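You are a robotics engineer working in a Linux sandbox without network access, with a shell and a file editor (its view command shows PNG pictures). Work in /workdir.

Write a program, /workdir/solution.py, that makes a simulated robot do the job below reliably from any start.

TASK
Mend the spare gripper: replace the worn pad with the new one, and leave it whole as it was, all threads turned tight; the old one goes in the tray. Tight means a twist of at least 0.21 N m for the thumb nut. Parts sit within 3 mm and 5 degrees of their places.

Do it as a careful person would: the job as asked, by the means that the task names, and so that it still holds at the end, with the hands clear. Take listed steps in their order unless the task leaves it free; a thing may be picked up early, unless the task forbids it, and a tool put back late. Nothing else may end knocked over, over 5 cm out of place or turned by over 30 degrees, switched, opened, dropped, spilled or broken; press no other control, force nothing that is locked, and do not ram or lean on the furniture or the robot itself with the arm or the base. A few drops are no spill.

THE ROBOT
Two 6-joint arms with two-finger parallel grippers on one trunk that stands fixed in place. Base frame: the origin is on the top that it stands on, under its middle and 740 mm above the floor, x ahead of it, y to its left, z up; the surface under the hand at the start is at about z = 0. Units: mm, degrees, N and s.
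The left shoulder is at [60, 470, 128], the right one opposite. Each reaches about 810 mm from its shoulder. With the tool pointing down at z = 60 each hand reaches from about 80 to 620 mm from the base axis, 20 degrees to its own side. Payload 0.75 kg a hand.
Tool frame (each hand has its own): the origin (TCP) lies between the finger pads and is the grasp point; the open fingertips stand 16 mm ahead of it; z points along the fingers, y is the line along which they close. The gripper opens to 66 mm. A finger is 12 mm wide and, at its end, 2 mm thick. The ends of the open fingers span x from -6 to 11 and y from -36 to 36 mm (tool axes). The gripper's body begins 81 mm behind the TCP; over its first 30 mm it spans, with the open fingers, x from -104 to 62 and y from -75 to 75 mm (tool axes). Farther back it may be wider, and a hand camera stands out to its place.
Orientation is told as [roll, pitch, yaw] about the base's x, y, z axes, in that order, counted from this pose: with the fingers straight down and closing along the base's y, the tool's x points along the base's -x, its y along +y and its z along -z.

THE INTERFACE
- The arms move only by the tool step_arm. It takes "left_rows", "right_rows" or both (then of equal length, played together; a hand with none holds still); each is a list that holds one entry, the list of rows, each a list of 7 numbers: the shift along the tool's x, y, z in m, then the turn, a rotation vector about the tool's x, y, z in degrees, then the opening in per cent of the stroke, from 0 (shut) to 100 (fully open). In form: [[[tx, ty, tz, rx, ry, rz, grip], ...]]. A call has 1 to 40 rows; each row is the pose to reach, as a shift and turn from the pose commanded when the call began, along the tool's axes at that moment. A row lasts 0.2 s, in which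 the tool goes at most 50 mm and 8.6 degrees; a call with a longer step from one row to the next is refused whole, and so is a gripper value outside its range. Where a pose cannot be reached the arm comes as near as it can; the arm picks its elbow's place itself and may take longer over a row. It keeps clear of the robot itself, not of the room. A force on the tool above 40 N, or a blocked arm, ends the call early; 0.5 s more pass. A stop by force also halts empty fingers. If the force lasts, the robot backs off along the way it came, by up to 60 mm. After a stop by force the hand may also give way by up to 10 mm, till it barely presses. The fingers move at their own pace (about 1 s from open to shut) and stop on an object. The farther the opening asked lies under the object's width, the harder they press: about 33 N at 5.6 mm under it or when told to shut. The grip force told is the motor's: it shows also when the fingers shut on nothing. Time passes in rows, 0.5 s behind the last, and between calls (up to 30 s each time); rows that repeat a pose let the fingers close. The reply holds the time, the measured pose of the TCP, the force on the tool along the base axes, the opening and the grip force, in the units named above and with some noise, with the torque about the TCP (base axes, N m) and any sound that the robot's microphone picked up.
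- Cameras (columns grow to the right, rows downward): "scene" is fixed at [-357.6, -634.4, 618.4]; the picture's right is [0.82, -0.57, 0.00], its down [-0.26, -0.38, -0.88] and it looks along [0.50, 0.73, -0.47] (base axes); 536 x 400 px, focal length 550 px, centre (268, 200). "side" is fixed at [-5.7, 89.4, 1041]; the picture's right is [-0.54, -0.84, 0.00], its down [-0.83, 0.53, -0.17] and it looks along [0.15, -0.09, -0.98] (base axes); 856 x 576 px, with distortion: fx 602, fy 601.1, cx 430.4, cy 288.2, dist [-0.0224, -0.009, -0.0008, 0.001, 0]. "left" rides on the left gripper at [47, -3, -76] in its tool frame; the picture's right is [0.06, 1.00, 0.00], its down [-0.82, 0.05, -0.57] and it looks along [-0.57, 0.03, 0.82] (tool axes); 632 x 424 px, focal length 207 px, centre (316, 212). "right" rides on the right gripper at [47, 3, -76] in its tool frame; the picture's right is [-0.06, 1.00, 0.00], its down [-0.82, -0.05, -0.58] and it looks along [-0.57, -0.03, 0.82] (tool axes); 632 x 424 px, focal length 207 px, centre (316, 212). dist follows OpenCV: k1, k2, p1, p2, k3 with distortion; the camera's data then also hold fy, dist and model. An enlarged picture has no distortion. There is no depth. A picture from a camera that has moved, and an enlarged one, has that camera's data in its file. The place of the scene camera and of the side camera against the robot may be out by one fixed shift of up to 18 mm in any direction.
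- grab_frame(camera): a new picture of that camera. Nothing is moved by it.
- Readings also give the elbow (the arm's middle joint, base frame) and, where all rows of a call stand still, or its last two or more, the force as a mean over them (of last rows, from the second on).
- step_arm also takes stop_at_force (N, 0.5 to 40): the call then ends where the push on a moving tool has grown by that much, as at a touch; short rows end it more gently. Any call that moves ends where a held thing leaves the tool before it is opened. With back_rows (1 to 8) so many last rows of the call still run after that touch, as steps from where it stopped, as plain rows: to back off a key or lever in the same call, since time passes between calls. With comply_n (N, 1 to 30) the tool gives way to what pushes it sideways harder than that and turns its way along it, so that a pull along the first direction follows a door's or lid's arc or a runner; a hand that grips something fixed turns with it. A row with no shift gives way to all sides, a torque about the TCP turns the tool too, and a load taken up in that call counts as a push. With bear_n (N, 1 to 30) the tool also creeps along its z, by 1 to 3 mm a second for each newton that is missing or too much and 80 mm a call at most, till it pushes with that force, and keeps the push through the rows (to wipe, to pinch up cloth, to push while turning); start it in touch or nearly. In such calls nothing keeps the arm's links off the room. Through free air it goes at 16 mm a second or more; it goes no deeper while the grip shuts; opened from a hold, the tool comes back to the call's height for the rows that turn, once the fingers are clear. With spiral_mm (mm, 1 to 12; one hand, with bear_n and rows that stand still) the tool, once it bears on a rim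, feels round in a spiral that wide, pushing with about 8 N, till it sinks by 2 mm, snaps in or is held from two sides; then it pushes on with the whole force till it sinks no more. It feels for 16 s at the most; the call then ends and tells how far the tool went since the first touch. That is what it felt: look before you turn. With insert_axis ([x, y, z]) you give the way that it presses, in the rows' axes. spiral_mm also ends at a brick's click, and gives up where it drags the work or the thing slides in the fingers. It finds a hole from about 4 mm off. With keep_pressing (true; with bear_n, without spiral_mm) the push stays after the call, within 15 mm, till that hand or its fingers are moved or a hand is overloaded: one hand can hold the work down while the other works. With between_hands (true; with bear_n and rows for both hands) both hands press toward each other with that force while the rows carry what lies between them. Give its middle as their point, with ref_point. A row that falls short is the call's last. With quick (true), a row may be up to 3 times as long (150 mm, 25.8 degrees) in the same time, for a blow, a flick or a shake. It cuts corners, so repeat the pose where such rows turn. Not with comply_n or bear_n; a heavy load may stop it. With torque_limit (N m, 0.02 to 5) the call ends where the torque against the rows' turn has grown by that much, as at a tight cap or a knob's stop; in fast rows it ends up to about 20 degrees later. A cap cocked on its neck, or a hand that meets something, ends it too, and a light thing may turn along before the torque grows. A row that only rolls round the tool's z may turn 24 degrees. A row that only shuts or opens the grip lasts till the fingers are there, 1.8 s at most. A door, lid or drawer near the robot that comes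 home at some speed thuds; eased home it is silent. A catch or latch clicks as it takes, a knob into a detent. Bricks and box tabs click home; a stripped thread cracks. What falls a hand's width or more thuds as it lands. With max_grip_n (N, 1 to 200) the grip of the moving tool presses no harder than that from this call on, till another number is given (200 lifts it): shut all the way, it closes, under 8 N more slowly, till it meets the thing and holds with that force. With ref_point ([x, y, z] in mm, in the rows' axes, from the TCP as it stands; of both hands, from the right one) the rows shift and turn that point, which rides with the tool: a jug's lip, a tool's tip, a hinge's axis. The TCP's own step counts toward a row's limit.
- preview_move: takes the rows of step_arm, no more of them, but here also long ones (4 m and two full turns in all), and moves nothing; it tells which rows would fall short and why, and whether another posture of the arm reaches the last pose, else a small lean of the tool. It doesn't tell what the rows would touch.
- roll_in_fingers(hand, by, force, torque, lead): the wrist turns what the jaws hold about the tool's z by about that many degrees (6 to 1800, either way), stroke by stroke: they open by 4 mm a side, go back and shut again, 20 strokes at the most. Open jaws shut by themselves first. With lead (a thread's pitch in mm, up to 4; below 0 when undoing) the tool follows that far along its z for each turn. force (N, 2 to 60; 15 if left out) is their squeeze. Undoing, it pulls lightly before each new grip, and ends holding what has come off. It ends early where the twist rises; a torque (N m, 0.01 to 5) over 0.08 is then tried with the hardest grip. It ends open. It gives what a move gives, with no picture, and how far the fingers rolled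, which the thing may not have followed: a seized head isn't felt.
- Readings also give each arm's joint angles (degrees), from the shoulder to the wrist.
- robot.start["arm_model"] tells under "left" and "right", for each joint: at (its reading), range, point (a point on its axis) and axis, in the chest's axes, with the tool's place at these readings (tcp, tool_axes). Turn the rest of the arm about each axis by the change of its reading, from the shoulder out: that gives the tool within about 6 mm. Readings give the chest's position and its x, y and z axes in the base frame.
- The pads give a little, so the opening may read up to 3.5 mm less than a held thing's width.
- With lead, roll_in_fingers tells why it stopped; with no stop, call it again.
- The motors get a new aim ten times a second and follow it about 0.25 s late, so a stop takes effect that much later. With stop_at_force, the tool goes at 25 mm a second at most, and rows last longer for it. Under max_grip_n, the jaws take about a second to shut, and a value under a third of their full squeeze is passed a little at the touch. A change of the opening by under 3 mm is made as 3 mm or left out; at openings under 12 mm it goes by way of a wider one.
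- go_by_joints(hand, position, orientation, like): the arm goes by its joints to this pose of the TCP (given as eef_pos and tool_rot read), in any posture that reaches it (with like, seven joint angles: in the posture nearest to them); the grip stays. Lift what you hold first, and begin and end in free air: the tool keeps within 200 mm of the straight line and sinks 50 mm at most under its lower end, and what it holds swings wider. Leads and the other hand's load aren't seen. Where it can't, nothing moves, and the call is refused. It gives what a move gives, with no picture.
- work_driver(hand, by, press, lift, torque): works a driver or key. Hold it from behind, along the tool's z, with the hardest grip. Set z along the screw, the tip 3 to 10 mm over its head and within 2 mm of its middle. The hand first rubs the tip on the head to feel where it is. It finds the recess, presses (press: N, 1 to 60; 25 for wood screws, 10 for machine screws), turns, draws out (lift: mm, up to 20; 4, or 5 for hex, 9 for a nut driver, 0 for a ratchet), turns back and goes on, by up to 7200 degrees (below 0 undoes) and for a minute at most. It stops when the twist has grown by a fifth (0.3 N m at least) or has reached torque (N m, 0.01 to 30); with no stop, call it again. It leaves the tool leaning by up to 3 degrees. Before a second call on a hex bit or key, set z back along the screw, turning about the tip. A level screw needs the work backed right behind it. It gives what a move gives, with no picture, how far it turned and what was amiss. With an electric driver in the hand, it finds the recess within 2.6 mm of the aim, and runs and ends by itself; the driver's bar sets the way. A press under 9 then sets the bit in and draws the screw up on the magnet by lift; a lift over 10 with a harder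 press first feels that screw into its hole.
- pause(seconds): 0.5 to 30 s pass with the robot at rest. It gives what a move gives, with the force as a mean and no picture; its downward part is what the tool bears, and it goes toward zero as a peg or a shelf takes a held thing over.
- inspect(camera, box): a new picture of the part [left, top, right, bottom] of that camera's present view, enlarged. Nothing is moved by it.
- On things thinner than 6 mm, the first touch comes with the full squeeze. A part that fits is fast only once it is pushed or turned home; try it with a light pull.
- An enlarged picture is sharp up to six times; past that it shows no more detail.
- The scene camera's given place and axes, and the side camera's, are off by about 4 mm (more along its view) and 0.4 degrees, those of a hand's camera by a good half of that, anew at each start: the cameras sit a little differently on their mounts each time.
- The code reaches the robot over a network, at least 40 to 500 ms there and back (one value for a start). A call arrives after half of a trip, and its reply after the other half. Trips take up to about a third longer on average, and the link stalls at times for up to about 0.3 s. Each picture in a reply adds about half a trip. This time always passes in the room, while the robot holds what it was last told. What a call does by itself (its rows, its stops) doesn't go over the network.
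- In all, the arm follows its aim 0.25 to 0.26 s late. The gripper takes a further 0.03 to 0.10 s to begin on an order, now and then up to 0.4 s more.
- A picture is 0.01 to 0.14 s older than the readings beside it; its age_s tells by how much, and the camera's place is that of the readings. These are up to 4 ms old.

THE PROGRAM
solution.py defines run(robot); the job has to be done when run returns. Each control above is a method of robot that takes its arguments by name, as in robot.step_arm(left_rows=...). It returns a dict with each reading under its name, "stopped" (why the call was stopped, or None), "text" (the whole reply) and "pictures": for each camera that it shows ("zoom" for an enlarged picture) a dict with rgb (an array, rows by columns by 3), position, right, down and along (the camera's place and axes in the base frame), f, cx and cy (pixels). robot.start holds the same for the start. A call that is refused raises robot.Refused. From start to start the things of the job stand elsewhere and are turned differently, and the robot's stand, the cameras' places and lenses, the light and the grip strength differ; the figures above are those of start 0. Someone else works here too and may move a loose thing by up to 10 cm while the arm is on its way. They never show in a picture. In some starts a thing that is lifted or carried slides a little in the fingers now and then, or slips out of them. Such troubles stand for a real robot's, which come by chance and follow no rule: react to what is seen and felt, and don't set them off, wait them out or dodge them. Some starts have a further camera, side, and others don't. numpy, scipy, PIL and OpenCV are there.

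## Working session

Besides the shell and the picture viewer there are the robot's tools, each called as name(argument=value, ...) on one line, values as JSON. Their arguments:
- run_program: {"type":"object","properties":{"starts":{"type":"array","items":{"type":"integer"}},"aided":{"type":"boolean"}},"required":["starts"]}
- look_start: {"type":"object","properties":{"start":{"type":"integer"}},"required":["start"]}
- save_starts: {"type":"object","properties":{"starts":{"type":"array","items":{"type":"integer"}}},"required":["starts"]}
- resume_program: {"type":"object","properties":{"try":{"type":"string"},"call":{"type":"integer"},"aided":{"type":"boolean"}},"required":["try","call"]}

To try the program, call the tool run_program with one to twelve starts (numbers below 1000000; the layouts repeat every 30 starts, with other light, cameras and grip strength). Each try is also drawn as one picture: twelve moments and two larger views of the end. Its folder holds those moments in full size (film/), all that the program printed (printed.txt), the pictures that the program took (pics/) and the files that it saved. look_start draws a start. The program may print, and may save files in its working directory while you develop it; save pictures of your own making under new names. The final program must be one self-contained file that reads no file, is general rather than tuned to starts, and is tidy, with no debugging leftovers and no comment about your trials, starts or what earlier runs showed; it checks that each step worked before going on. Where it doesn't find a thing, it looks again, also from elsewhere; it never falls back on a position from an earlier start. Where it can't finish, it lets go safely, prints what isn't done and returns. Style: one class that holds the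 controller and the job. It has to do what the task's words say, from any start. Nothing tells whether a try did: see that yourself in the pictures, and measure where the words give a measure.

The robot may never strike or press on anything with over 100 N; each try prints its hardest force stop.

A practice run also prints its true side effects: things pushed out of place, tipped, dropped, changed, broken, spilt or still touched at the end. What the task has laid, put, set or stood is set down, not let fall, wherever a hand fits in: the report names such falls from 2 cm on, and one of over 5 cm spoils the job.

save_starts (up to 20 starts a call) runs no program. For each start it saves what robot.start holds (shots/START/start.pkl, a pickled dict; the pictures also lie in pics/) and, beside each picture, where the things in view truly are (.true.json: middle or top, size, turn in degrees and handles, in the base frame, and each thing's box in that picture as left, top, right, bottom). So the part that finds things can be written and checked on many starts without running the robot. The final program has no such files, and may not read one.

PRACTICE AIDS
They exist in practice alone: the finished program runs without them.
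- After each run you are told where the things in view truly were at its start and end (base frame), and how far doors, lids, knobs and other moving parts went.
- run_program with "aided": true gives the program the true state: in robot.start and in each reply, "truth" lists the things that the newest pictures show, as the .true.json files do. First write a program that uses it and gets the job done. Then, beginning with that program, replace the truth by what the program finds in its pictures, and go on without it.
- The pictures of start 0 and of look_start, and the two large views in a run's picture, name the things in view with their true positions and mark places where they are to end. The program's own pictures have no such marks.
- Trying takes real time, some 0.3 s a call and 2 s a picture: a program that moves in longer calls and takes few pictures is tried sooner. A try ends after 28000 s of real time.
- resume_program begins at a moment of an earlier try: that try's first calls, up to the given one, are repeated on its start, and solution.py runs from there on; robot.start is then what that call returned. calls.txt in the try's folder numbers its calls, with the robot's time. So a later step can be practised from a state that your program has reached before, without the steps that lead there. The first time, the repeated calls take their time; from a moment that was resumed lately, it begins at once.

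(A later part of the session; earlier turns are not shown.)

```bash
cd /workdir; cat src/b_vis.py src/c_arm.py
```

```text
# ---------------------------------------------------------------- pictures
# A view is a picture with its camera's f, cx, cy and pose, and with "mask": what stands in front of the lens.

SHADE = np.eye(3, dtype=np.float32) - 0.2     # weighs a change of hue above one of brightness
PAINT_TONES = np.log(np.array(list(PAINTS.values())) + 10.0) @ SHADE


def camera_pose(picture):
    axes = np.column_stack([picture["right"], picture["down"], picture["along"]])
    return pose(picture["position"], Rotation.from_matrix(axes).as_matrix())


def project(view, points):
    seen = apply(inv(view["pose"]), points)
    return seen[..., :2] / np.maximum(seen[..., 2:], 1.0) * view["f"] + (view["cx"], view["cy"])


def rays(view, pixels):
    """The lines of sight through pixels, scaled to a depth of 1."""
    flat = (np.asarray(pixels, float) - (view["cx"], view["cy"])) / view["f"]
    return np.concatenate([flat, np.ones_like(flat[..., :1])], axis=-1) @ view["pose"][:3, :3].T


def at_level(view, pixel, z):
    """Where the line of sight through a pixel comes down to the height z."""
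    eye, way = view["pose"][:3, 3], rays(view, pixel)
    return eye + way * (z - eye[2]) / min(way[2], -1e-3)


def cast(view, pixels, solids):
    """Depth, paint and index of the first solid behind each pixel."""
    eye, ways = view["pose"][:3, 3], rays(view, pixels)
    depth, paint, index = np.full(len(ways), np.inf), np.full(len(ways), PAINT["unknown"]), np.full(len(ways), -1)
    for i, solid in enumerate(solids):
        normals = solid["planes"][:, :3]
        slope = ways @ normals.T
        reach = -(normals @ eye + solid["planes"][:, 3]) / np.where(slope == 0, 1e-12, slope)
        near = np.where(slope < 0, reach, -np.inf).max(axis=1)
        hit = (near < np.where(slope >= 0, reach, np.inf).min(axis=1)) & (near > 0) & (near < depth)
        depth[hit], paint[hit], index[hit] = near[hit], solid["paint"], i
    return depth, paint, index


def colour_mask(view, colour):
    tone = np.log(cv2.GaussianBlur(view["rgb"].astype(np.float32), (0, 0), 0.8) + 10)
    warm, yellow, bright = tone[..., 0] - tone[..., 1], tone[..., 1] - tone[..., 2], tone.mean(axis=2)
    beige = (abs(warm - 0.11) < 0.12) & (yellow > 0.11) & (yellow < 0.32) & (bright > 4.15)
    if beige.mean() > 0.08:     # the table tells the camera's colour cast and exposure
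        warm, yellow, bright = (a - np.median(a[beige]) + b for a, b in ((warm, 0.11), (yellow, 0.19), (bright, 4.75)))
    return {"blue": (warm < -0.22) & (yellow < -0.17),
            "brass": (warm > 0.08) & (warm < 0.44) & (yellow > 0.42) & (yellow > 1.7 * warm),
            "orange": (warm > 0.45) & (yellow > 0.5),
            "red": (warm > 0.5) & (yellow < 0.36),
            "brown": (warm > 0.19) & (warm < 0.5) & (yellow > 0.14) & (yellow < 0.42) & (bright < 4.45),
            "table": (abs(warm - 0.11) < 0.08) & (yellow > 0.12) & (yellow < 0.31) & (bright > 3.9),
            "white": (abs(warm - 0.04) < 0.1) & (abs(yellow + 0.01) < 0.1) & (bright > 4.45)}[colour]


def centroid(mask):
    moments = cv2.moments(mask.astype(np.uint8))
    return np.array([moments["m10"], moments["m01"]]) / moments["m00"] + 0.5


def patches(view, mask, ground, z, least, most):
    """The patches of a mask that measure least to most mm^2 if they are z above the ground, as (place, mask)."""
    mask = cv2.morphologyEx(mask.astype(np.uint8), cv2.MORPH_CLOSE, np.ones((3, 3), np.uint8))
    count, labels, stats, middles = cv2.connectedComponentsWithStats(mask)
    found = []
    for i in np.flatnonzero(stats[1:, cv2.CC_STAT_AREA] > 25) + 1:
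        pixel = middles[i] + 0.5
        depth = min(cast(view, pixel[None], ground)[0][0], 3000)
        place = at_level(view, pixel, max(view["pose"][2, 3] + depth * rays(view, pixel)[2], 0) + z)
        seen = apply(inv(view["pose"]), place)
        area = stats[i, cv2.CC_STAT_AREA] * seen[2] ** 3 / np.linalg.norm(seen) / view["f"] ** 2
        if least < area < most and (np.abs(place[:2]) < (700, 560)).all():
            found.append((place, labels == i))
    return sorted(found, key=lambda patch: -patch[1].sum())


def crossing(views, pixels):
    """The point nearest to the lines of sight through a pixel of each view."""
    ways = [rays(view, pixel) for view, pixel in zip(views, pixels)]
    across = [np.eye(3) - np.outer(way, way) / (way @ way) for way in ways]
    return np.linalg.solve(sum(across), sum(A @ view["pose"][:3, 3] for A, view in zip(across, views)))


def on_ground(view, mask, points):
    """Which points fall on a mask of the picture, clear of the fingers."""
    pixels = np.floor(project(view, points)).astype(int)
    inside = (pixels >= 0).all(axis=1) & (pixels < mask.shape[::-1]).all(axis=1)
    pixels[~inside] = 0
    mask = mask & ~silhouette(view, view["mask"])
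    return inside & (apply(inv(view["pose"]), points)[:, 2] > 1) & mask[pixels[:, 1], pixels[:, 0]]


def outline(view, solids, others):
    """The visible outline points of solids: place, normal in the picture, and the step in tone across them."""
    eye, points, ways, owner = view["pose"][:3, 3], [], [], []
    for i, solid in enumerate(solids):
        P, D = solid["samples"], solid["ways"]
        if solid["radius"] and len(P):
            out = np.cross(D, P - eye)
            out *= np.sign(((P - solid["corners"].mean(axis=0)) * out).sum(axis=1, keepdims=True))
            P = P + solid["radius"] * out / (np.linalg.norm(out, axis=1, keepdims=True) + 1e-9)
        points.append(P)
        ways.append(D)
        owner.append(np.full(len(P), i))
    points, ways, owner = np.vstack(points), np.vstack(ways), np.concatenate(owner)
    depth, pixels = apply(inv(view["pose"]), points)[:, 2], project(view, points)
    along = project(view, points + ways) - pixels
    length = np.linalg.norm(along, axis=1)
    keep = ((depth > 20) & (length * depth / view["f"] > 0.25) & (pixels > 4).all(axis=1)
            & (pixels < np.subtract(view["rgb"].shape[1::-1], 5)).all(axis=1))
    points, owner, depth, pixels = points[keep], owner[keep], depth[keep], pixels[keep]
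    normals = along[keep][:, ::-1] * (-1, 1) / length[keep, None]
    aside = normals * (0.7 * view["f"] / depth)[:, None]
    (d0, paint0, own0), (d1, paint1, own1) = (cast(view, pixels + s * aside, solids + others + view["mask"])
                                              for s in (-1, 1))
    keep = (((own0 == owner) ^ (own1 == owner)) & (paint0 != paint1) & (np.maximum(paint0, paint1) < PAINT["unknown"])
            & (np.where(own0 == owner, d1, d0) > depth - 2.5))
    return points[keep], normals[keep], (PAINT_TONES[paint1] - PAINT_TONES[paint0])[keep]


def find_edges(view, pixels, normals, steps, reach):
    """How far along its normal each expected step in tone shows in the picture, and how clearly (0 to 1)."""
    offsets = np.arange(-reach - 3, reach + 3.1, 0.5)
    line = pixels[:, None] + normals[:, None] * offsets[:, None] - 0.5
    rgb = view["rgb"].astype(np.float32) + 10
    profile = np.mean([cv2.remap(rgb, (line + w * normals[:, None, ::-1] * (1, -1)).astype(np.float32), None,
                                 cv2.INTER_LINEAR, borderMode=cv2.BORDER_REPLICATE) for w in (-1.2, 0, 1.2)], axis=0)
    weights = (steps / (steps ** 2).sum(axis=1, keepdims=True)) @ SHADE
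    rise = 2 * gaussian_filter1d((np.log(profile) * weights[:, None]).sum(axis=2), 2.0, axis=1, order=1)
    score = np.minimum(rise, 0.25) * np.exp(-0.5 * (offsets / (0.9 * reach)) ** 2) + 0.01 * rise
    rows, best = np.arange(len(pixels)), score[:, 6:-6].argmax(axis=1) + 6
    # The logarithm pulls an edge to its dark side, so the place is taken from the plain values.
    weights = weights / profile[rows, best]
    slope = gaussian_filter1d((profile * weights[:, None]).sum(axis=2), 2.0, axis=1, order=1)
    strength = rise[rows, best]
    for _ in range(5):
        best = best + np.sign(slope[rows, best + 1] - slope[rows, best - 1]).astype(int) * (
            np.maximum(slope[rows, best + 1], slope[rows, best - 1]) > slope[rows, best])
    a, b, c = (slope[rows, best + k] for k in (-1, 0, 1))
    clear = (strength > 0.03) & (b >= a) & (b >= c)
    fine = 0.25 * (a - c) / np.where(clear, a - 2 * b + c - 1e-9, -np.inf)
    return offsets[best] + fine, clear * np.minimum(strength / 0.12, 1)


def fit(views, solids, guess, others, spread, centre, reach):
    """Fit a shape's pose to its outline in views; returns the pose and the share of the outline that was found.

    The guess is trusted to within spread (shifts and turns about centre, in the shape's axes),
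    and edges are first looked for reach mm to either side.
    """
    v, centre, spread, share = np.zeros(6), np.asarray(centre, float), np.asarray(spread, float), 0.0
    for shrink in (1, 0.7, 0.45, 0.28, 0.16, 0.1, 0):
        T, seen = guess @ twist(v, centre), []
        for view in views:
            points, normals, steps = outline(view, moved(solids, T), others)
            if len(points):
                scale = view["f"] / apply(inv(view["pose"]) @ T, centre)[2]
                pixels, wide = project(view, points), float(np.clip(np.round(reach * shrink * scale), 3, 80))
                offsets, clear = find_edges(view, pixels, normals, steps, wide)
                seen.append((view, apply(inv(T), points), normals, (pixels * normals).sum(axis=1) + offsets, clear,
                             np.full(len(points), wide), np.full(len(points), max(1.5, 0.5 * scale))))
        if sum(len(s[1]) for s in seen) < 20:
            return guess, 0.0
        clear, wide, close = (np.concatenate([s[k] for s in seen]) for k in (4, 5, 6))

        def misses(w):
            at = guess @ twist(w, centre)
            return np.concatenate([(project(s[0], apply(at, s[1])) * s[2]).sum(axis=1) - s[3] for s in seen])

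        for k in range(5):
            miss = misses(v)
            J = np.stack([(misses(v + 1e-3 * e) - miss) / 1e-3 for e in np.eye(6)], axis=1)
            soft = np.maximum(wide / 2.5 * 0.75 ** k, 0.6 * close)
            weight = clear / (1 + (miss / soft) ** 2) ** 2 / (3 * soft) ** 2
            v = v - np.linalg.solve(J.T @ (J * weight[:, None]) + np.diag(spread ** -2.0),
                                    J.T @ (weight * miss) + v / spread ** 2)
        share = float(np.mean((clear > 0) & (np.abs(misses(v)) < close)))
    return guess @ twist(v, centre), share


def silhouette(view, solids):
    mask = np.zeros(view["rgb"].shape[:2], np.uint8)
    for solid in solids:
        if apply(inv(view["pose"]), solid["corners"])[:, 2].max() < 1:
            continue
        pixels = np.clip(project(view, solid["corners"]) - 0.5, -40000, 40000)
        cv2.fillConvexPoly(mask, cv2.convexHull(np.round(pixels * 8).astype(np.int32)), 1, shift=3)
    return mask > 0


def overlap(a, b):
    return (a & b).sum() / max((a | b).sum(), 1)


def match_patch(view, name, patch, turns, others):
    """Shift each pose level until the part's silhouette lies on a patch; returns (overlap, pose) for each."""
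    free = ~silhouette(view, view["mask"] + above(others, middle_of(name, turns[0])[2])) | patch
    left, top, width, height = cv2.boundingRect(patch.astype(np.uint8))
    rim = max(width, height) // 2 + 5
    window = np.s_[max(top - rim, 0):top + height + rim, max(left - rim, 0):left + width + rim]
    view = dict(view, rgb=view["rgb"][window], cx=view["cx"] - window[1].start, cy=view["cy"] - window[0].start)
    free, patch, matches = free[window], patch[window], []
    for T in turns:
        place = middle_of(name, T)
        goal = at_level(view, centroid(patch), place[2])
        for _ in range(3):
            T = pose(goal - place) @ T
            shown = silhouette(view, [dict(corners=apply(T, s["corners"])) for s in PARTS[name]["shape"]]) & free
            place = at_level(view, centroid(shown), place[2]) if shown.any() else goal
        matches.append((overlap(shown, patch), T))
    return matches


def ranked(scored):
    """Tuples that begin with a score, best first."""
    return sorted(scored, key=lambda entry: -entry[0])


# ---------------------------------------------------------------- the controller and the job

HANDS = ("left", "right")
JOINTS = [0, 1, 3, 4, 5, 6]
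FRICTION = np.array([0.3, 0.5, 0.45, 0.1, 0.12, 0.35])    # about how far each joint stops short of its aim
ZERO_SPREAD = np.array([1.0, 1.5, 1.5, 2.5, 2.5, 2.5])    # about how far each joint's reading is off
ROW_LIMITS = (48, 8.3)                                    # the longest shift and turn in one row
SWEEP = 300                                               # the wrist's turn in one stroke
TWIST = 0.3                                               # N m beyond the wrist's friction; 0.21 count as tight
STANDOFF = 48                                             # from how far the hand looks before it grips
OUTLOOKS = {hand: [downward((x, side * y, z), side * yaw) for x, y, z, yaw in (
    (220, 340, 330, 0), (300, 180, 340, 0), (150, 190, 350, 0), (230, 130, 320, 0), (60, 260, 350, 0),
    (220, 130, 300, -90), (330, 330, 340, -90))] for hand, side in zip(HANDS, (1, -1))}


class Trouble(Exception):
    """A step did not work."""


class Mender:
    def __init__(self, robot):
        self.robot, self.now = robot, dict(robot.start)
        self.chest = pose(self.now["chest position"], Rotation.from_matrix(self.now["chest axes"]).as_matrix().T)
        self.model = self.now["arm_model"]
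        self.zero = {hand: np.zeros(6) for hand in HANDS}
        self.lead = {hand: np.array([-FRICTION, FRICTION]) for hand in HANDS}
        self.aim = {hand: self.angles(hand) for hand in HANDS}
        self.opening = {hand: STROKE for hand in HANDS}
        self.lens = self.now["pictures"]
        self.mount = {hand: inv(self.reading(hand)) @ camera_pose(self.lens[hand]) for hand in HANDS}
        self.gauged, self.sightings = set(), []
        self.rig, self.main, self.leaflet, self.free = None, None, [], None
        self.on_rig, self.loose, self.held = ["worn pad", "keeper", "nut"], {}, {}
        self.active, self.sure, self.rise, self.tight = "right", True, 0.0, False

    def call(self, control, **arguments):
        try:
            reply = getattr(self.robot, control)(**arguments)
        except self.robot.Refused as refusal:
            raise Trouble(f"{control} was refused: {refusal}") from refusal
        self.now.update(reply)
        return reply

    # ------------------------------------------------------------ kinematics

    def forward(self, hand, angles):
        """The tool's pose at joint angles, and its shift and turn for a degree of each joint."""
        model, T, hinges = self.model[hand], self.chest, []
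        for j, angle in zip(JOINTS, angles):
            axis, point = np.divide(model["axis"][j], np.linalg.norm(model["axis"][j])), np.array(model["point"][j])
            hinges.append((T[:3, :3] @ axis, apply(T, point)))
            T = T @ twist(np.r_[0, 0, 0, axis * (angle - model["at"][j])], point)
        T = T @ pose(model["tcp"], Rotation.from_matrix(model["tool_axes"]).as_matrix().T)
        axes, points = np.array(hinges).transpose(1, 0, 2)
        return T, np.hstack([np.radians(np.cross(axes, T[:3, 3] - points)), axes]).T

    def solve(self, hand, goal, angles):
        """The joint angles near the given ones that put the tool at a pose, or None."""
        for _ in range(25):
            T, J = self.forward(hand, angles)
            miss = gap(goal, T)
            if np.abs(miss).max() < 2e-3:
                return angles
            step = np.linalg.lstsq(J, miss, rcond=None)[0]
            angles = angles + step / max(1, np.abs(step).max() / 25)
        return None

    def in_range(self, hand, angles, margin=2.0):
        if angles is None:
            return False
        low, high = np.array(self.model[hand]["range"])[JOINTS].T
        read = angles - self.zero[hand]
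        return bool(((read > low + margin) & (read < high - margin)).all())

    def reading(self, hand):
        turn = Rotation.from_euler("xyz", self.now[hand + "_tool_rot"], degrees=True).as_matrix()
        return pose(self.now[hand + "_eef_pos"], turn) @ DOWN

    def angles(self, hand):
        """The joint angles as read, to more digits than the reply gives."""
        rough = np.array(self.now[hand + "_joint angles"])[JOINTS]
        fine = self.solve(hand, self.reading(hand), rough)
        return rough if fine is None else fine

    def tool(self, hand):
        """The true pose of the tool."""
        return self.forward(hand, self.angles(hand) + self.zero[hand])[0]

    def path(self, hand, angles, goal, pace):
        """True joint angles along the straight way to a pose, at most pace mm apart; None if it is out of reach."""
        start = self.forward(hand, angles)[0]
        turn = goal[:3, :3] @ start[:3, :3].T
        yaw = np.degrees(np.arctan2(turn[1, 0] - turn[0, 1], turn[0, 0] + turn[1, 1]))
        shift, lean = goal[:3, 3] - start[:3, 3], rotvec(level((0, 0, 0), -yaw)[:3, :3] @ turn)
        for yaw in (yaw, yaw - np.copysign(360, yaw)):
            count = int(1.5 * max(np.linalg.norm(shift) / pace, np.linalg.norm([*lean, yaw]) / 7.5)) + 1
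            path = [angles]
            for t in eased(count)[1:]:
                T = level(start[:3, 3] + t * shift, t * yaw) @ pose(turn=t * lean) @ pose(turn=start[:3, :3])
                path.append(self.solve(hand, T, path[-1]))
                if not self.in_range(hand, path[-1], 0.5):
                    break
            else:
        return None

    # ------------------------------------------------------------ moving

    def play(self, hand, aims, **options):
        """Send joint aims as rows; returns why the call was stopped, or None."""
        aims = list(aims)
        while aims:
            aim, rows = self.aim[hand], []
            first = last = self.forward(hand, aim)[0]
            while aims and len(rows) < 40 and not (rows and np.linalg.norm(rows[-1][3:]) > 150):
                T = self.forward(hand, aims[0])[0]
                if (np.linalg.norm(gap(T, last).reshape(2, 3), axis=1) > ROW_LIMITS).any():
                    aims.insert(0, (aim + aims[0]) / 2)
                else:
                    aim, last, step = aims.pop(0), T, inv(first) @ T
                    rows.append([*step[:3, 3] / 1000, *rotvec(step)])
            stopped = self.send(hand, rows, aim, **options)
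            if stopped:
                return stopped
        return None

    def send(self, hand, rows, aim, **options):
        """Make one call of rows that ends at a joint aim, and check that what the hand held is still there."""
        rows = [[*map(float, row), 100 * self.opening[hand] / STROKE] for row in rows]
        stopped = self.call("step_arm", **{hand + "_rows": [rows]}, **options)["stopped"]
        self.active, self.aim[hand] = hand, aim
        if stopped:
            self.take_up(hand)
        if hand in self.held and not self.holding(hand):
            raise Trouble(f"the {self.held.pop(hand)[0]} has slipped out of the fingers")
        return stopped

    def holding(self, hand):
        name, in_hand = self.held[hand]
        return self.now[hand + "_opening"] > min(finger_gap(name, inv(in_hand)) - 6, 15)

    def take_up(self, hand):
        """Go on from where the robot's own routine or stop has left the arm."""
        self.aim[hand] = self.angles(hand)
        self.lead[hand] -= self.lead[hand].mean(axis=0)

    def follow(self, hand, path, **options):
        """Run through true joint angles, aiming beyond them by what each joint's friction takes."""
        back, ahead = self.lead[hand]
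        ways = np.clip(np.diff(path, axis=0) * (len(path) - 1) / 0.05, -1, 1)
        for k in np.flatnonzero(~ways.any(axis=1)):
            ways[k] = ways[max(k - 1, 0)]
        aims = list(path[1:] - self.zero[hand] + (ahead + back) / 2 + ways * (ahead - back) / 2)
        return self.play(hand, aims + aims[-1:], **options), ways[-1]

    def run_free(self, hand, path):
        """Follow a path through free air, and learn from where the joints come to rest."""
        stopped, way = self.follow(hand, path)
        if stopped:
            raise Trouble(f"the {hand} arm was stopped: {stopped}")
        short = np.clip(path[-1] - self.zero[hand] - self.angles(hand), -0.5, 0.5)
        self.lead[hand] += short * abs(way) * (0.4 + 0.2 * np.array([-way, way]))

    def way_to(self, hand, goal, pace):
        path = self.path(hand, self.angles(hand) + self.zero[hand], goal, pace)
        if path is None:
            raise Trouble(f"the {hand} hand cannot reach {goal[:3, 3].round()}")
        return path

    def move(self, hand, goal, pace=40.0):
        self.run_free(hand, self.way_to(hand, goal, pace))

    def settle(self, hand, goal, point=TIP, side=0.6, height=1.2, lean=0.9):
        """Bring a point of the tool close to its goal; the wrist, which sticks least, does the fine part."""
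        for _ in range(8):
            angles = self.angles(hand) + self.zero[hand]
            T, J = self.forward(hand, angles)
            J[:3] += np.radians(np.cross(J[3:].T, T[:3, :3] @ point)).T
            miss = gap(goal @ pose(point), T @ pose(point))
            if np.hypot(*miss[:2]) < side and abs(miss[2]) < height and np.abs(miss[3:]).max() < lean:
                return
            step = np.r_[0, 0, 0, np.linalg.solve(J[[0, 1, 5], 3:], miss[[0, 1, 5]])]
            rest = miss - J @ step
            if abs(rest[2]) > height or np.abs(rest[3:]).max() > 0.9 * lean:
                step = np.linalg.solve(J, miss)
                step[:3] *= abs(step[:3]) > 0.12
                step[3:] = np.linalg.solve(J[[0, 1, 5], 3:], (miss - J[:, :3] @ step[:3])[[0, 1, 5]])
            step[3:] *= abs(step[3:]) > (0.18 * side, 0.18 * side, 0.4 * lean)
            # A joint cannot make a very small step, so the wrist first goes a little the other way.
            run_up = np.r_[0, 0, 0, -np.sign(step[3:]) * np.maximum(0.6 - abs(step[3:]), 0)] * (abs(step) < 0.35)
            self.run_free(hand, angles + np.array([0 * step, run_up, run_up, step] if run_up.any() else [0 * step, step]))

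    def bearing(self, hand):
        """The upward force on the tool."""
        return self.now[hand + "_wrist_force"][2]

    def sink(self, hand, floor, force):
        """Let the shoulder alone lower the tool, which keeps it on its line, to a height or until it bears a force."""
        angles = self.angles(hand)
        drop = -1 / self.forward(hand, angles + self.zero[hand])[1][2, 1]
        aim = angles + self.lead[hand].mean(axis=0)
        aim[1] = self.aim[hand][1] + np.clip((aim[1] - self.aim[hand][1]) * np.sign(drop), 0, None) * np.sign(drop)
        for _ in range(int(max(self.tool(hand)[2, 3] - floor, 0) / 1.3) + 6):
            if self.tool(hand)[2, 3] < floor or self.bearing(hand) > force:
                break
            aim = aim + 1.3 * drop * np.eye(6)[1]
            if self.play(hand, [aim], stop_at_force=15):
                break

    def lower(self, hand, goal, force):
        """Go straight down to just above a pose, and on until the tool bears a force."""
        if not self.follow(hand, self.way_to(hand, raised(goal, 2), 4), stop_at_force=15)[0]:
            self.sink(hand, goal[2, 3] - 10, force)

    def roll(self, hand, by, step=24, **options):
        """Turn the tool about its own axis, clockwise as seen from above."""
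        count = max(int(np.ceil(abs(by) / step)), 1)
        aim = self.aim[hand] + np.r_[np.zeros(5), by * self.roll_sign(hand)]
        return self.send(hand, [[0, 0, 0, 0, 0, by * k / count] for k in range(1, count + 1)], aim, **options)

    def roll_sign(self, hand):
        return np.sign(np.dot(self.model[hand]["axis"][6], self.model[hand]["tool_axes"][2]))

    def set_fingers(self, hand, opening, **options):
        self.opening[hand] = opening
        self.play(hand, [self.aim[hand]] * 2, **options)
        return self.now[hand + "_opening"]
```

```bash
cd /workdir; cat src/d_see.py src/e_plan.py
```

```text
    # ------------------------------------------------------------ looking

    def hand_view(self, hand, picture):
        """A hand camera's picture as a view, with the camera at its true pose."""
        fingers = finger_shape(self.now[hand + "_opening"])
        return self.posed(dict(picture, hand=hand, angles=self.angles(hand), fingers=fingers))

    def posed(self, view):
        tool = self.forward(view["hand"], view["angles"] + self.zero[view["hand"]])[0]
        return dict(view, tool=tool, pose=tool @ self.mount[view["hand"]], mask=moved(view["fingers"], tool))

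    def look(self, hand):
        return self.hand_view(hand, self.call("grab_frame", camera=hand)["pictures"][hand])

    def zoom(self, hand, solids, margin=10.0):
        """An enlarged view of solids, with a margin in mm around them."""
        view = dict(self.lens[hand], pose=self.tool(hand) @ self.mount[hand])
        corners = np.vstack([s["corners"] for s in solids])
        pixels, size = project(view, corners), np.array(view["rgb"].shape[1::-1])
        depth = max(apply(inv(view["pose"]), corners)[:, 2].mean(), 50)
        half = size / 2 * np.clip(((np.ptp(pixels, axis=0) + 2 * margin * view["f"] / depth) / size).max(), 1 / 6, 1)
        middle = np.clip((pixels.min(axis=0) + pixels.max(axis=0)) / 2, half, size - half)
        frame = [int(round(edge)) for edge in (*(middle - half), *(middle + half))]
        return self.hand_view(hand, self.call("inspect", camera=hand, box=frame)["pictures"]["zoom"])

    def gauge_camera(self, hand):
        """Find where the camera really sits on the hand, from the open fingertips."""
        tips = fingertip_shape(self.now[hand + "_opening"])
        view = dict(self.zoom(hand, moved(tips, self.tool(hand))), mask=[])
        guesses = [pose(depth * view["pose"][:3, 2]) @ view["tool"] for depth in (0, -4, 4, -8, 8)]
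        tool, share = max((fit([view], tips, guess, TABLE, np.repeat([3, 0.35], 3), TIP, 7) for guess in guesses),
                          key=lambda fitted: fitted[1])
        if share > 0.85:
            self.mount[hand] = inv(tool) @ view["pose"]
            self.gauged.add(hand)

    def gauge_joints(self, view, rig):
        """Find by how much the joints' readings are off, from this and all earlier sightings of the spare gripper."""
        def unpack(x):
            return dict(zip(HANDS, x[:12].reshape(2, 6))), level((*x[12:14], 0), x[14])

        def misses(x):
            zero, frame = unpack(x)
            seen = [gap(self.forward(hand, angles + zero[hand])[0] @ T @ pose(JAW_MIDDLE), frame @ pose(JAW_MIDDLE))
                    / np.repeat([1, 0.25], 3) / (0.3 + np.linalg.norm(apply(T, JAW_MIDDLE)) / 150)
                    for hand, angles, T in self.sightings]
            return np.concatenate([*seen, x[:6] / ZERO_SPREAD, x[6:12] / ZERO_SPREAD])

        self.sightings.append((view["hand"], view["angles"], inv(view["tool"]) @ rig))
        first = np.r_[self.zero["left"], self.zero["right"], rig[:2, 3], yaw_of(rig)]
        self.zero, self.rig = unpack(least_squares(misses, first, loss="soft_l1", f_scale=2.0).x)

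    def find_rig(self, view):
        """The spare gripper's pose in a wide view, told by its two brass nuts and its one orange pad; or None."""
        nuts = [place for place, _ in patches(view, colour_mask(view, "brass"), TABLE, 112, *PARTS["nut"]["area"])]
        orange, best = colour_mask(view, "orange"), (0.6, None)
        for worn, sound in itertools.permutations(nuts, 2):
            way = sound - worn
            guess = level((*(worn + sound)[:2] / 2, 0), np.degrees(np.arctan2(-way[0], way[1]))) @ pose((0, -SPAN / 2, 0))
            pads = [silhouette(view, moved(seated(["new pad"]), T)) for T in (guess, guess @ OTHER_JAW)]
            worn_share, sound_share = ((orange & pad).sum() / max(pad.sum(), 1) for pad in pads)
            if abs(np.linalg.norm(way) - SPAN) < 35 and sound_share > worn_share + 0.2:
                rig, share = fit([view], rig_shape(self.on_rig), guess, TABLE, (15, 15, 15, 3, 3, 3), (0, SPAN / 2, 110), 12)
                best = max(best, (share, rig), key=lambda found: found[0])
        return best[1]

    def sight_rig(self, hand, doubt=1.0):
        """The spare gripper's pose as this hand sees it now, with the wide and the close view that show it."""
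        shape, others = rig_shape(self.on_rig), TABLE + self.leaflet + self.loose_shapes()
        for doubt in (doubt, 4.0):
            views = [self.with_load(self.look(hand))]
            rig, share = fit(views, shape, self.rig, others, doubt * np.repeat([4, 1], 3), JAW_MIDDLE, 6 * doubt)
            if share > 0.6:
                views.append(self.with_load(self.zoom(hand, moved(JAW + seated(("nut", "new pad")), rig), 15)))
                rig, share = fit(views, shape, rig, others, np.repeat([2, 0.7], 3), JAW_MIDDLE, 2)
                if share > 0.6:
                    self.review(views[0])
                    return rig, views
        raise Trouble("the spare gripper is not to be seen")

    def with_load(self, view):
        """The view with what the hand holds counted as standing in front of the lens."""
        if view["hand"] not in self.held:
            return view
        name, in_hand = self.held[view["hand"]]
        return dict(view, mask=view["mask"] + moved(PARTS[name]["shape"], view["tool"] @ in_hand))

    def traces(self, view, name, share=1.0):
        """Where at least a share of a thing may show in a wide view, by its colour, as (place, patch)."""
        part, known = PARTS[name], self.obstacles(name)
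        alike = [s for s in known if s["paint"] == PAINT[part["colour"]]]
        taken = cv2.dilate(silhouette(view, alike + view["mask"]).astype(np.uint8), np.ones((5, 5), np.uint8)) > 0
        ground = TABLE + [s for s in known if s["paint"] != PAINT["unknown"] and name != "tray"]
        found = patches(view, colour_mask(view, part["colour"]) & ~taken, ground, part["middle"][2],
                        share * part["area"][0], part["area"][1])
        return [(place, patch) for place, patch in found
                if clearance(np.linspace(view["pose"][:3, 3], place, 30), ROBOT + self.leaflet) > 0]

    def find(self, view, name):
        """The likeliest rough poses of a thing that rests on the table, from a wide view, best first."""
        found, rig = [], moved(rig_shape(self.on_rig), self.rig)
        for (_, patch), rest in itertools.product(self.traces(view, name), PARTS[name]["rests"]):
            turns = [resting(name, rest, yaw=yaw) for yaw in range(0, 360, 15)]
            matches = ranked(match_patch(view, name, patch, turns, self.obstacles(name)))
            opposite = [m for m in matches if "pad" in name and np.linalg.norm(gap(m[1], matches[0][1])[3:]) > 100]
            found += [(score - 0.04 * any(rest), T) for score, T in matches[:1] + opposite[:1]
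                      if clearance(middle_of(name, T)[None] * (1, 1, 0) + (0, 0, 5), rig) > 4]
        return [T for score, T in ranked(found) if score > 0.6][:6]

    def refine(self, views, name, guess, lean):
        """Fit a loose thing to close views; returns how well it shows there (0 to 1), and its pose."""
        stand = level(middle_of(name, guess))
        T, share = fit(views, moved(PARTS[name]["shape"], inv(stand) @ guess), stand, TABLE + self.obstacles(name),
                       (6, 6, 4, lean, lean, 10), (0, 0, 0), 7)
        T = self.right_way(views, name, T @ inv(stand) @ guess)
        return share * np.mean([self.covers(view, name, T) for view in views]), T

    def sight(self, hand, name):
        """See from where the hand is how a loose thing lies now; tells whether it was found."""
        wide, known = self.with_load(self.look(hand)), self.loose.pop(name)
        guesses = [(T, 0.3, 1.0) for T in self.find(wide, name)]
        if name != "tray" and self.showing(wide, name, known) > 0.5:
            near = [g for g in guesses if np.linalg.norm(middle_of(name, g[0]) - middle_of(name, known)) < 40]
            guesses = [(known, 2.5, 0.9)] + near
        if guesses:
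            view, found = self.with_load(self.zoom(hand, moved(PARTS[name]["shape"], guesses[0][0]), 14)), []
            for guess, lean, trust in guesses:
                score, T = self.refine([view], name, guess, lean)
                afloat = middle_of(name, T)[2] - middle_of(name, guess)[2]
                found.append((score * trust * np.exp(-(afloat / 7) ** 2), T))
            score, T = ranked(found)[0]
            if score > 0.45:
                self.loose[name] = T
        return name in self.loose

    def locate(self, name, place):
        """Look from three sides how a part lies at a place, on whatever it may be; tells whether it is there."""
        hand, seen = self.nearest(place), []
        for shift in ((-50, 37, 0), (50, 37, 0), (0, -28, 0)):
            if not self.go_above(hand, place + shift, 90, max(place[2] + 95, 160)):
                continue
            view = self.look(hand)
            for spot, patch in self.traces(view, name, 0.25):
                if np.linalg.norm(spot - place) < 70:
                    seen.append((view, patch, self.zoom(hand, [dict(corners=spot + [[-25], [25]])], 20)))
                    break
        if len(seen) < 2:
            return False
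        views, masks, close = zip(*seen)
        found, guesses = [(0, T) for T in tumbled(name, crossing(views, map(centroid, masks)))], []
        for view, patch in zip(views, masks):
            matches = match_patch(view, name, patch, [T for _, T in found], self.obstacles(name))
            found = ranked((a + b, T) for (a, _), (b, T) in zip(found, matches))[:len(found) // 4 + 20]
        for _, T in found:
            if all(np.linalg.norm(gap(T, other)[3:]) > 30 for other in guesses):
                guesses.append(T)
        score, T = ranked(self.refine(close, name, T, 10) for T in guesses[:10])[0]
        score, T = ranked([(score, T), self.refine(close, name, T, 10)])[0]
        if score > 0.4:
            self.loose[name] = T
        return name in self.loose

    def note(self, name, views):
        """Remember a thing's place on the table from the nearest view that shows it; tells whether one did."""
        found = [(-np.linalg.norm(view["pose"][:3, 3] - T[:3, 3]), T) for view in views
                 for T in self.find(view, name)[:1]]
        if found:
            self.loose[name] = ranked(found)[0][1]
        return bool(found)

    def showing(self, view, name, T):
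        """How much of a thing's silhouette at a pose has its colour (0 to 1); 0.5 if the view cannot tell."""
        hiding = view["mask"] + above(self.obstacles(name), middle_of(name, T)[2])
        shown = silhouette(view, moved(PARTS[name]["shape"], T)) & ~silhouette(view, hiding)
        return colour_mask(view, PARTS[name]["colour"])[shown].mean() if shown.sum() > 200 else 0.5

    def review(self, view):
        """Catch up with loose things that a wide view shows to have moved."""
        for name, T in list(self.loose.items()):
            if name != "worn pad" and self.showing(view, name, T) < 0.3:
                del self.loose[name]
                self.note(name, [view])

    def at_seat(self, view, rig, name):
        """Whether a view shows a part at its seat on the jaw."""
        part, seat = PARTS[name], rig @ pose(PARTS[name]["seat"])
        others = TABLE + moved(rig_shape([other for other in self.on_rig if other != name]), rig)
        T, share = fit([view], part["shape"], seat, others, (0.5, 0.5, 3, 1.5, 1.5, 1.5), (0, 0, 0), 3)
        return share > 0.55 and np.abs(gap(T, seat)).max() < 2.5

    def right_way(self, views, name, T):
        """The pose, or for the keeper the one turned end for end if its holes say so."""
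        if name != "keeper":
            return T
        through = [~colour_mask(view, "blue") & ~silhouette(view, view["mask"]) for view in views]
        return max((T, T @ twist(np.r_[0, 0, 0, 0, 0, 180], np.array(PARTS[name]["middle"]))), key=lambda T: sum(
            (silhouette(view, moved(KEEPER_HOLES, T)) & mask).sum() for view, mask in zip(views, through)))

    def covers(self, view, name, T):
        """How well a part at a pose accounts for its colour in the picture (0 to 1)."""
        shown, known = silhouette(view, moved(PARTS[name]["shape"], T)), self.obstacles(name)
        coloured = colour_mask(view, PARTS[name]["colour"])
        near = cv2.dilate(shown.astype(np.uint8), np.ones((41, 41), np.uint8)) > 0
        alike = silhouette(view, [s for s in known if s["paint"] == PAINT[PARTS[name]["colour"]]])
        hidden = silhouette(view, view["mask"] + above(known, middle_of(name, T)[2]))
        free = near & (shown | ~alike) & (coloured | ~hidden)
        return overlap(shown & free, coloured & free)

    def sight_held(self, hand):
        """Measure how the part sits in the fingers, where it may have slid down; tells whether that worked."""
        name, in_hand = self.held[hand]
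        shape, pinched, best = PARTS[name]["shape"], np.abs(in_hand[1, :3]) > 0.7, (0.6, None)
        view = self.zoom(hand, moved(shape, self.tool(hand) @ in_hand), 13)
        spread = np.r_[np.where(pinched, 0.6, 3), np.where(pinched, 5, 1.5)]
        for doubt, slide in itertools.product((1, 3), (0, 4, 8, 12, 16, -4, -8)):
            T, share = fit([view], shape, raised(view["tool"] @ in_hand, -slide), TABLE + self.obstacles(),
                           spread * doubt, apply(inv(in_hand), TIP), 3 * doubt)
            best = max(best, (share, T), key=lambda fitted: fitted[0])
            if best[0] > (0.9 if doubt == 1 else 0.75):
                break
        self.sure = best[1] is not None
        if self.sure:
            self.held[hand] = name, inv(view["tool"]) @ self.right_way([view], name, best[1])
        return self.sure

    def find_leaflet(self, views):
        """The leaflet's board, from where its white meets the table."""
        white = np.any([on_ground(view, colour_mask(view, "white"), GROUND) for view in views], axis=0)
        white &= (GROUND[:, 0] > self.rig[0, 3] + 55) & (GROUND[:, 0] < 620)
        white = cv2.morphologyEx(white.reshape(GROUND_SHAPE).astype(np.uint8), cv2.MORPH_OPEN, np.ones((2, 2), np.uint8))
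        points, best = GROUND[white.ravel() > 0], (12, [])
        for yaw in range(-40, 41, 2) if len(points) else ():
            ahead, aside = apply(level((0, 0, 0), -yaw), points).T[:2]
            foot = np.sort(ahead)[min(3, len(ahead) - 1)]
            edge = aside[ahead < foot + 20]
            edge = max((edge[(edge >= end) & (edge < end + 430)] for end in edge), key=len)
            board = level((0, 0, 0), yaw) @ pose((foot - 8, (edge.min() + edge.max()) / 2, 0))
            best = max(best, (len(edge), moved(LEAFLET, board)), key=lambda found: found[0])
        return best[1]

    def loose_shapes(self, *but):
        return [s for name, T in self.loose.items() if name not in but
                for s in moved(TRAY_WALLS if name == "tray" else PARTS[name]["shape"], T)]

    def obstacles(self, *but):
        """All that stands on the table, except the named parts."""
        on_rig = [name for name in self.on_rig if name not in but]
        return ROBOT + self.leaflet + moved(rig_shape(on_rig), self.rig) + self.loose_shapes(*but)

    # ------------------------------------------------------------ planning

    def shoulder(self, hand):
        return apply(self.chest, self.model[hand]["point"][1])

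    def nearest(self, place):
        return min(HANDS, key=lambda hand: np.linalg.norm(place - self.shoulder(hand)))

    def outward(self, hand, T):
        """The level direction from the shoulder to a pose."""
        way = (T[:3, 3] - self.shoulder(hand)) * (1, 1, 0)
        return way / np.linalg.norm(way)

    def posture(self, hand, goal):
        """The true joint angles for a pose, if it leaves some joint range to spare and the arm clear of the trunk."""
        wrist = goal @ pose((0, 0, -200))
        if clearance(np.linspace(self.shoulder(hand), wrist[:3, 3], 30) * (1, 1, 0) + (0, 0, 300), ROBOT[2:3]) < 55:
            return None
        way = self.outward(hand, wrist)
        angles = np.array([np.degrees(np.arctan2(way[1], way[0])) * self.model[hand]["axis"][0][2], 10, 90, 0, 80, 0])
        T, J = self.forward(hand, angles)
        angles[5] = (yaw_of(goal) - yaw_of(T)) * np.sign(J[5, 5])
        angles = self.solve(hand, goal, angles)
        if angles is None:
            return None
        angles[5] = (angles[5] + 180) % 360 - 180
        return angles if angles[2] > 20 and self.in_range(hand, angles, 4.0) else None

    def reaches(self, hand, goal):
        return self.posture(hand, goal) is not None

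    def swing(self, hand, angles, goal, pace):
        """True joint angles to a pose with every joint turning evenly, at most pace mm apart; or None."""
        end = self.posture(hand, goal)
        if end is None:
            return None
        speeds = np.array([self.forward(hand, q)[1] @ (end - angles) for q in np.linspace(angles, end, 9)])
        count = int(1.5 * (np.linalg.norm(speeds.reshape(-1, 2, 3), axis=2) / (pace, 7.5)).max()) + 1
        return angles + np.outer(eased(count), end - angles)

    def aloft(self, hand, T, height):
        """The pose straight above T at a height, leaning outward as far as the arm's reach asks; or None."""
        T = at_height(T, max(height, T[2, 3]))
        axis = np.cross(self.outward(hand, T), (0, 0, 1))
        poses = (twist(np.r_[0, 0, 0, axis * lean], apply(T, TIP)) @ T for lean in range(0, 41, 5))
        return next((T for T in poses if self.reaches(hand, T)), None)

    def bulk(self, hand):
        """Points on the hand and on what it holds, in the tool frame."""
        points = hand_points(max(self.now[hand + "_opening"], self.opening[hand]))
        if hand in self.held:
            name, in_hand = self.held[hand]
            points = np.vstack([points, *(s["samples"][::8] for s in moved(PARTS[name]["shape"], in_hand))])
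        return points

    def route(self, hand, goal):
        """Send the other hand out of the way, and plan a path to a pose that keeps clear of everything known."""
        other = HANDS[hand == "left"]
        if goal is not OUTLOOKS[hand][0] and np.linalg.norm(gap(OUTLOOKS[other][0], self.tool(other))[:3]) > 60:
            self.go_home(other)
        angles, here = self.angles(hand) + self.zero[hand], self.tool(hand)
        points, solids = self.bulk(hand), [LOW_THINGS] + (ROBOT if self.rig is None else self.obstacles())
        margins = [min(15, *(clearance(apply(T, points), [s]) - 3 for T in (here, goal))) for s in solids]
        routes = [[(self.path, goal)]]
        for height, detour, across in itertools.product((130, 190, 230, 290, 340), (0, 1), (self.path, self.swing)):
            front = pose((210, (here[1, 3] + goal[1, 3]) / 2, height), goal[:3, :3])
            stops = [(self.path, here)] + [(across, front)] * detour + [(across, goal)]
            routes.append([(way, self.aloft(hand, T, height)) for way, T in stops] + [(self.path, goal)])
        for route in routes:
            path = [angles]
            for way, stop in route:
                leg = None if stop is None else way(hand, path[-1], stop, 40)
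                if leg is None:
                    break
                swept = np.vstack([apply(self.forward(hand, q)[0], points) for q in (*leg, *(leg[1:] + leg[:-1]) / 2)])
                if any(clearance(swept, [s]) < margin for s, margin in zip(solids, margins)):
                    break
                path += list(leg[1:]) if np.abs(leg[-1] - leg[0]).max() > 0.05 else []
            else:
        return None

    def travel(self, hand, goal):
        path = self.route(hand, goal)
        if path is None:
            raise Trouble(f"the {hand} hand has no clear way to {goal[:3, 3].round()}")
        if len(path) > 1:
            self.run_free(hand, path)

    def room(self, hand, name, T, hold, least, solids):
        """The room in mm between solids and the open hand as it grips a part at T; 0 if it has less than least."""
        goal, points = T @ hold, hand_points(finger_gap(name, hold) + 16)
        if goal[2, 2] > -0.6 or np.linalg.norm(goal[:3, 3] - self.shoulder(hand)) > 780:
            return 0
        if (apply(goal, points)[:, 2] < np.where(points[:, 2] < -20, 12, 1.5)).any():
            return 0
        room = clearance(apply(goal, points), solids)
        return room if room > least and all(self.reaches(hand, raised(goal, z)) for z in (0, 40)) else 0

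    def holds(self, name, T):
        """The grasps of a part at T that have the fingers level with each other, as (awkwardness, grasp)."""
        found = []
        for yaw, tilt in itertools.product(PARTS[name]["yaws"], range(-180, 180, 15)):
            hold = grasp(name, yaw, tilt)
            goal, points = T @ hold, hand_points(finger_gap(name, hold) + 16)
            lean = 180 - tilt_of(goal)
            if abs(goal[2, 1]) < 0.3 and lean < 53:
                lowest = apply(goal, points[points[:, 2] > 0])[:, 2].min()
                hold = inv(T) @ raised(goal, np.clip(3 - lowest, 0, 4))
                if clearance(apply(hold, points), PARTS[name]["shape"]) > 1.5:
                    found.append((0.2 * lean + 0.2 * (40 - finger_gap(name, hold)) + 0.5 * (yaw != 90), hold))
        return found

    def grips(self, name, T, least=4):
        """The ways to pick up a part at T, best first, as (hand, grasp)."""
        found, solids = [], self.obstacles(name)
        for hand, (awkward, hold) in itertools.product(HANDS, self.holds(name, T)):
            room = self.room(hand, name, T, hold, least, solids)
            if room:
                away = np.linalg.norm(gap(T @ hold @ pose((0, 0, -STANDOFF)), self.tool(hand)))
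                found.append((min(room, 14) - awkward + 3 * (away < 25) - away / 500, hand, hold))
        return [(hand, hold) for _, hand, hold in ranked(found)]

    def suits(self, hand, name, hold):
        """Whether a part can be put where it belongs with this hand and grasp."""
        if name == "worn pad":
            return "tray" not in self.loose or self.tray_place(hand, hold) is not None
        if name == "nut":
            off_axis = np.hypot(*apply(inv(hold), PARTS[name]["grip"])[:2])
            return hand == self.main and tilt_of(hold) > 175 and off_axis < 2.8
        seat = self.rig @ pose(PARTS[name]["seat"])
        return self.room(hand, name, seat, hold, 0.5, self.obstacles(name)) > 0

    def tray_place(self, hand, hold):
        """The worn pad's pose in the middle of the tray, with the fingers opening along its length; or None."""
        tray, solids = self.loose["tray"], self.obstacles("worn pad")
        for rest in sorted(PAD["rests"], key=lambda rest: (pose(turn=rest) @ hold)[2, 2]):
            for yaw in (90, -90, 0, 180):
                yaw += yaw_of(tray) - yaw_of(pose(turn=rest) @ hold)
                T = resting("worn pad", rest, tray[:3, 3] + (0, 0, 4), yaw)
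                if self.room(hand, "worn pad", T, hold, 4, solids):
                    return T
        return None

    def spots(self, name, radius):
        """Places on the table that were seen to be bare all round."""
        disc = cv2.getStructuringElement(cv2.MORPH_ELLIPSE, (2 * (radius // 10) + 1,) * 2)
        bare = cv2.erode(self.free.reshape(GROUND_SHAPE).astype(np.uint8), disc, borderValue=0).ravel() > 0
        solids = self.obstacles(name)
        return [p for p in GROUND[bare & (GROUND[:, 0] % 20 == 0) & (GROUND[:, 1] % 20 == 0)]
                if clearance(p[None] + (0, 0, 5), solids) > radius]

    def placing(self, hand, name, hold, rest):
        """Where this grasp can set a part down in a rest so that it can be fitted from there; or None."""
        if (pose(turn=rest) @ hold)[2, 2] > -0.6:
            return None
        solids, wish = self.obstacles(name), apply(self.rig, (-110, -90, 0))
        wanted = sorted(self.holds(name, pose((0, 0, 50))), key=lambda found: found[0])
        wanted = [g for _, g in wanted if name != "worn pad" and self.suits(self.main, name, g)][:6]
        for radius, least in ((50, 25), (40, 12), (30, 5)):
            spots = [p for p in self.spots(name, radius) if np.linalg.norm(p - self.shoulder(hand)) < 660]
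            for spot in sorted(spots, key=lambda p: np.linalg.norm(p - wish))[:60]:
                for yaw in (90, 0, -90, 180, 45, -45, 135, -135):
                    T = resting(name, rest, spot, yaw - yaw_of(pose(turn=rest) @ hold))
                    if self.room(hand, name, T, hold, least, solids) and (any(rest) or not wanted or any(
                            self.room(self.main, name, T, g, least, solids) for g in wanted)):
                        return T
        return None

    def next_grip(self, name):
        """The hand and grasp to pick a loose part up with, and where to set it down if they do not suit its place."""
        T = self.loose[name]
        grips = self.grips(name, T) or self.grips(name, T, 1)
        for hand, hold in grips:
            if self.suits(hand, name, hold):
                return hand, hold, None
        rests = [rest for rest in PARTS[name]["rests"] if not any(rest) or np.linalg.norm(rest) < tilt_of(T) - 30]
        for rest, (hand, hold) in itertools.product(rests + [rotvec(T)], grips):
            place = self.placing(hand, name, hold, rest)
            if place is not None:
                return hand, hold, place
        del self.loose[name]
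        raise Trouble(f"the {name} lies where neither hand can take it")
```

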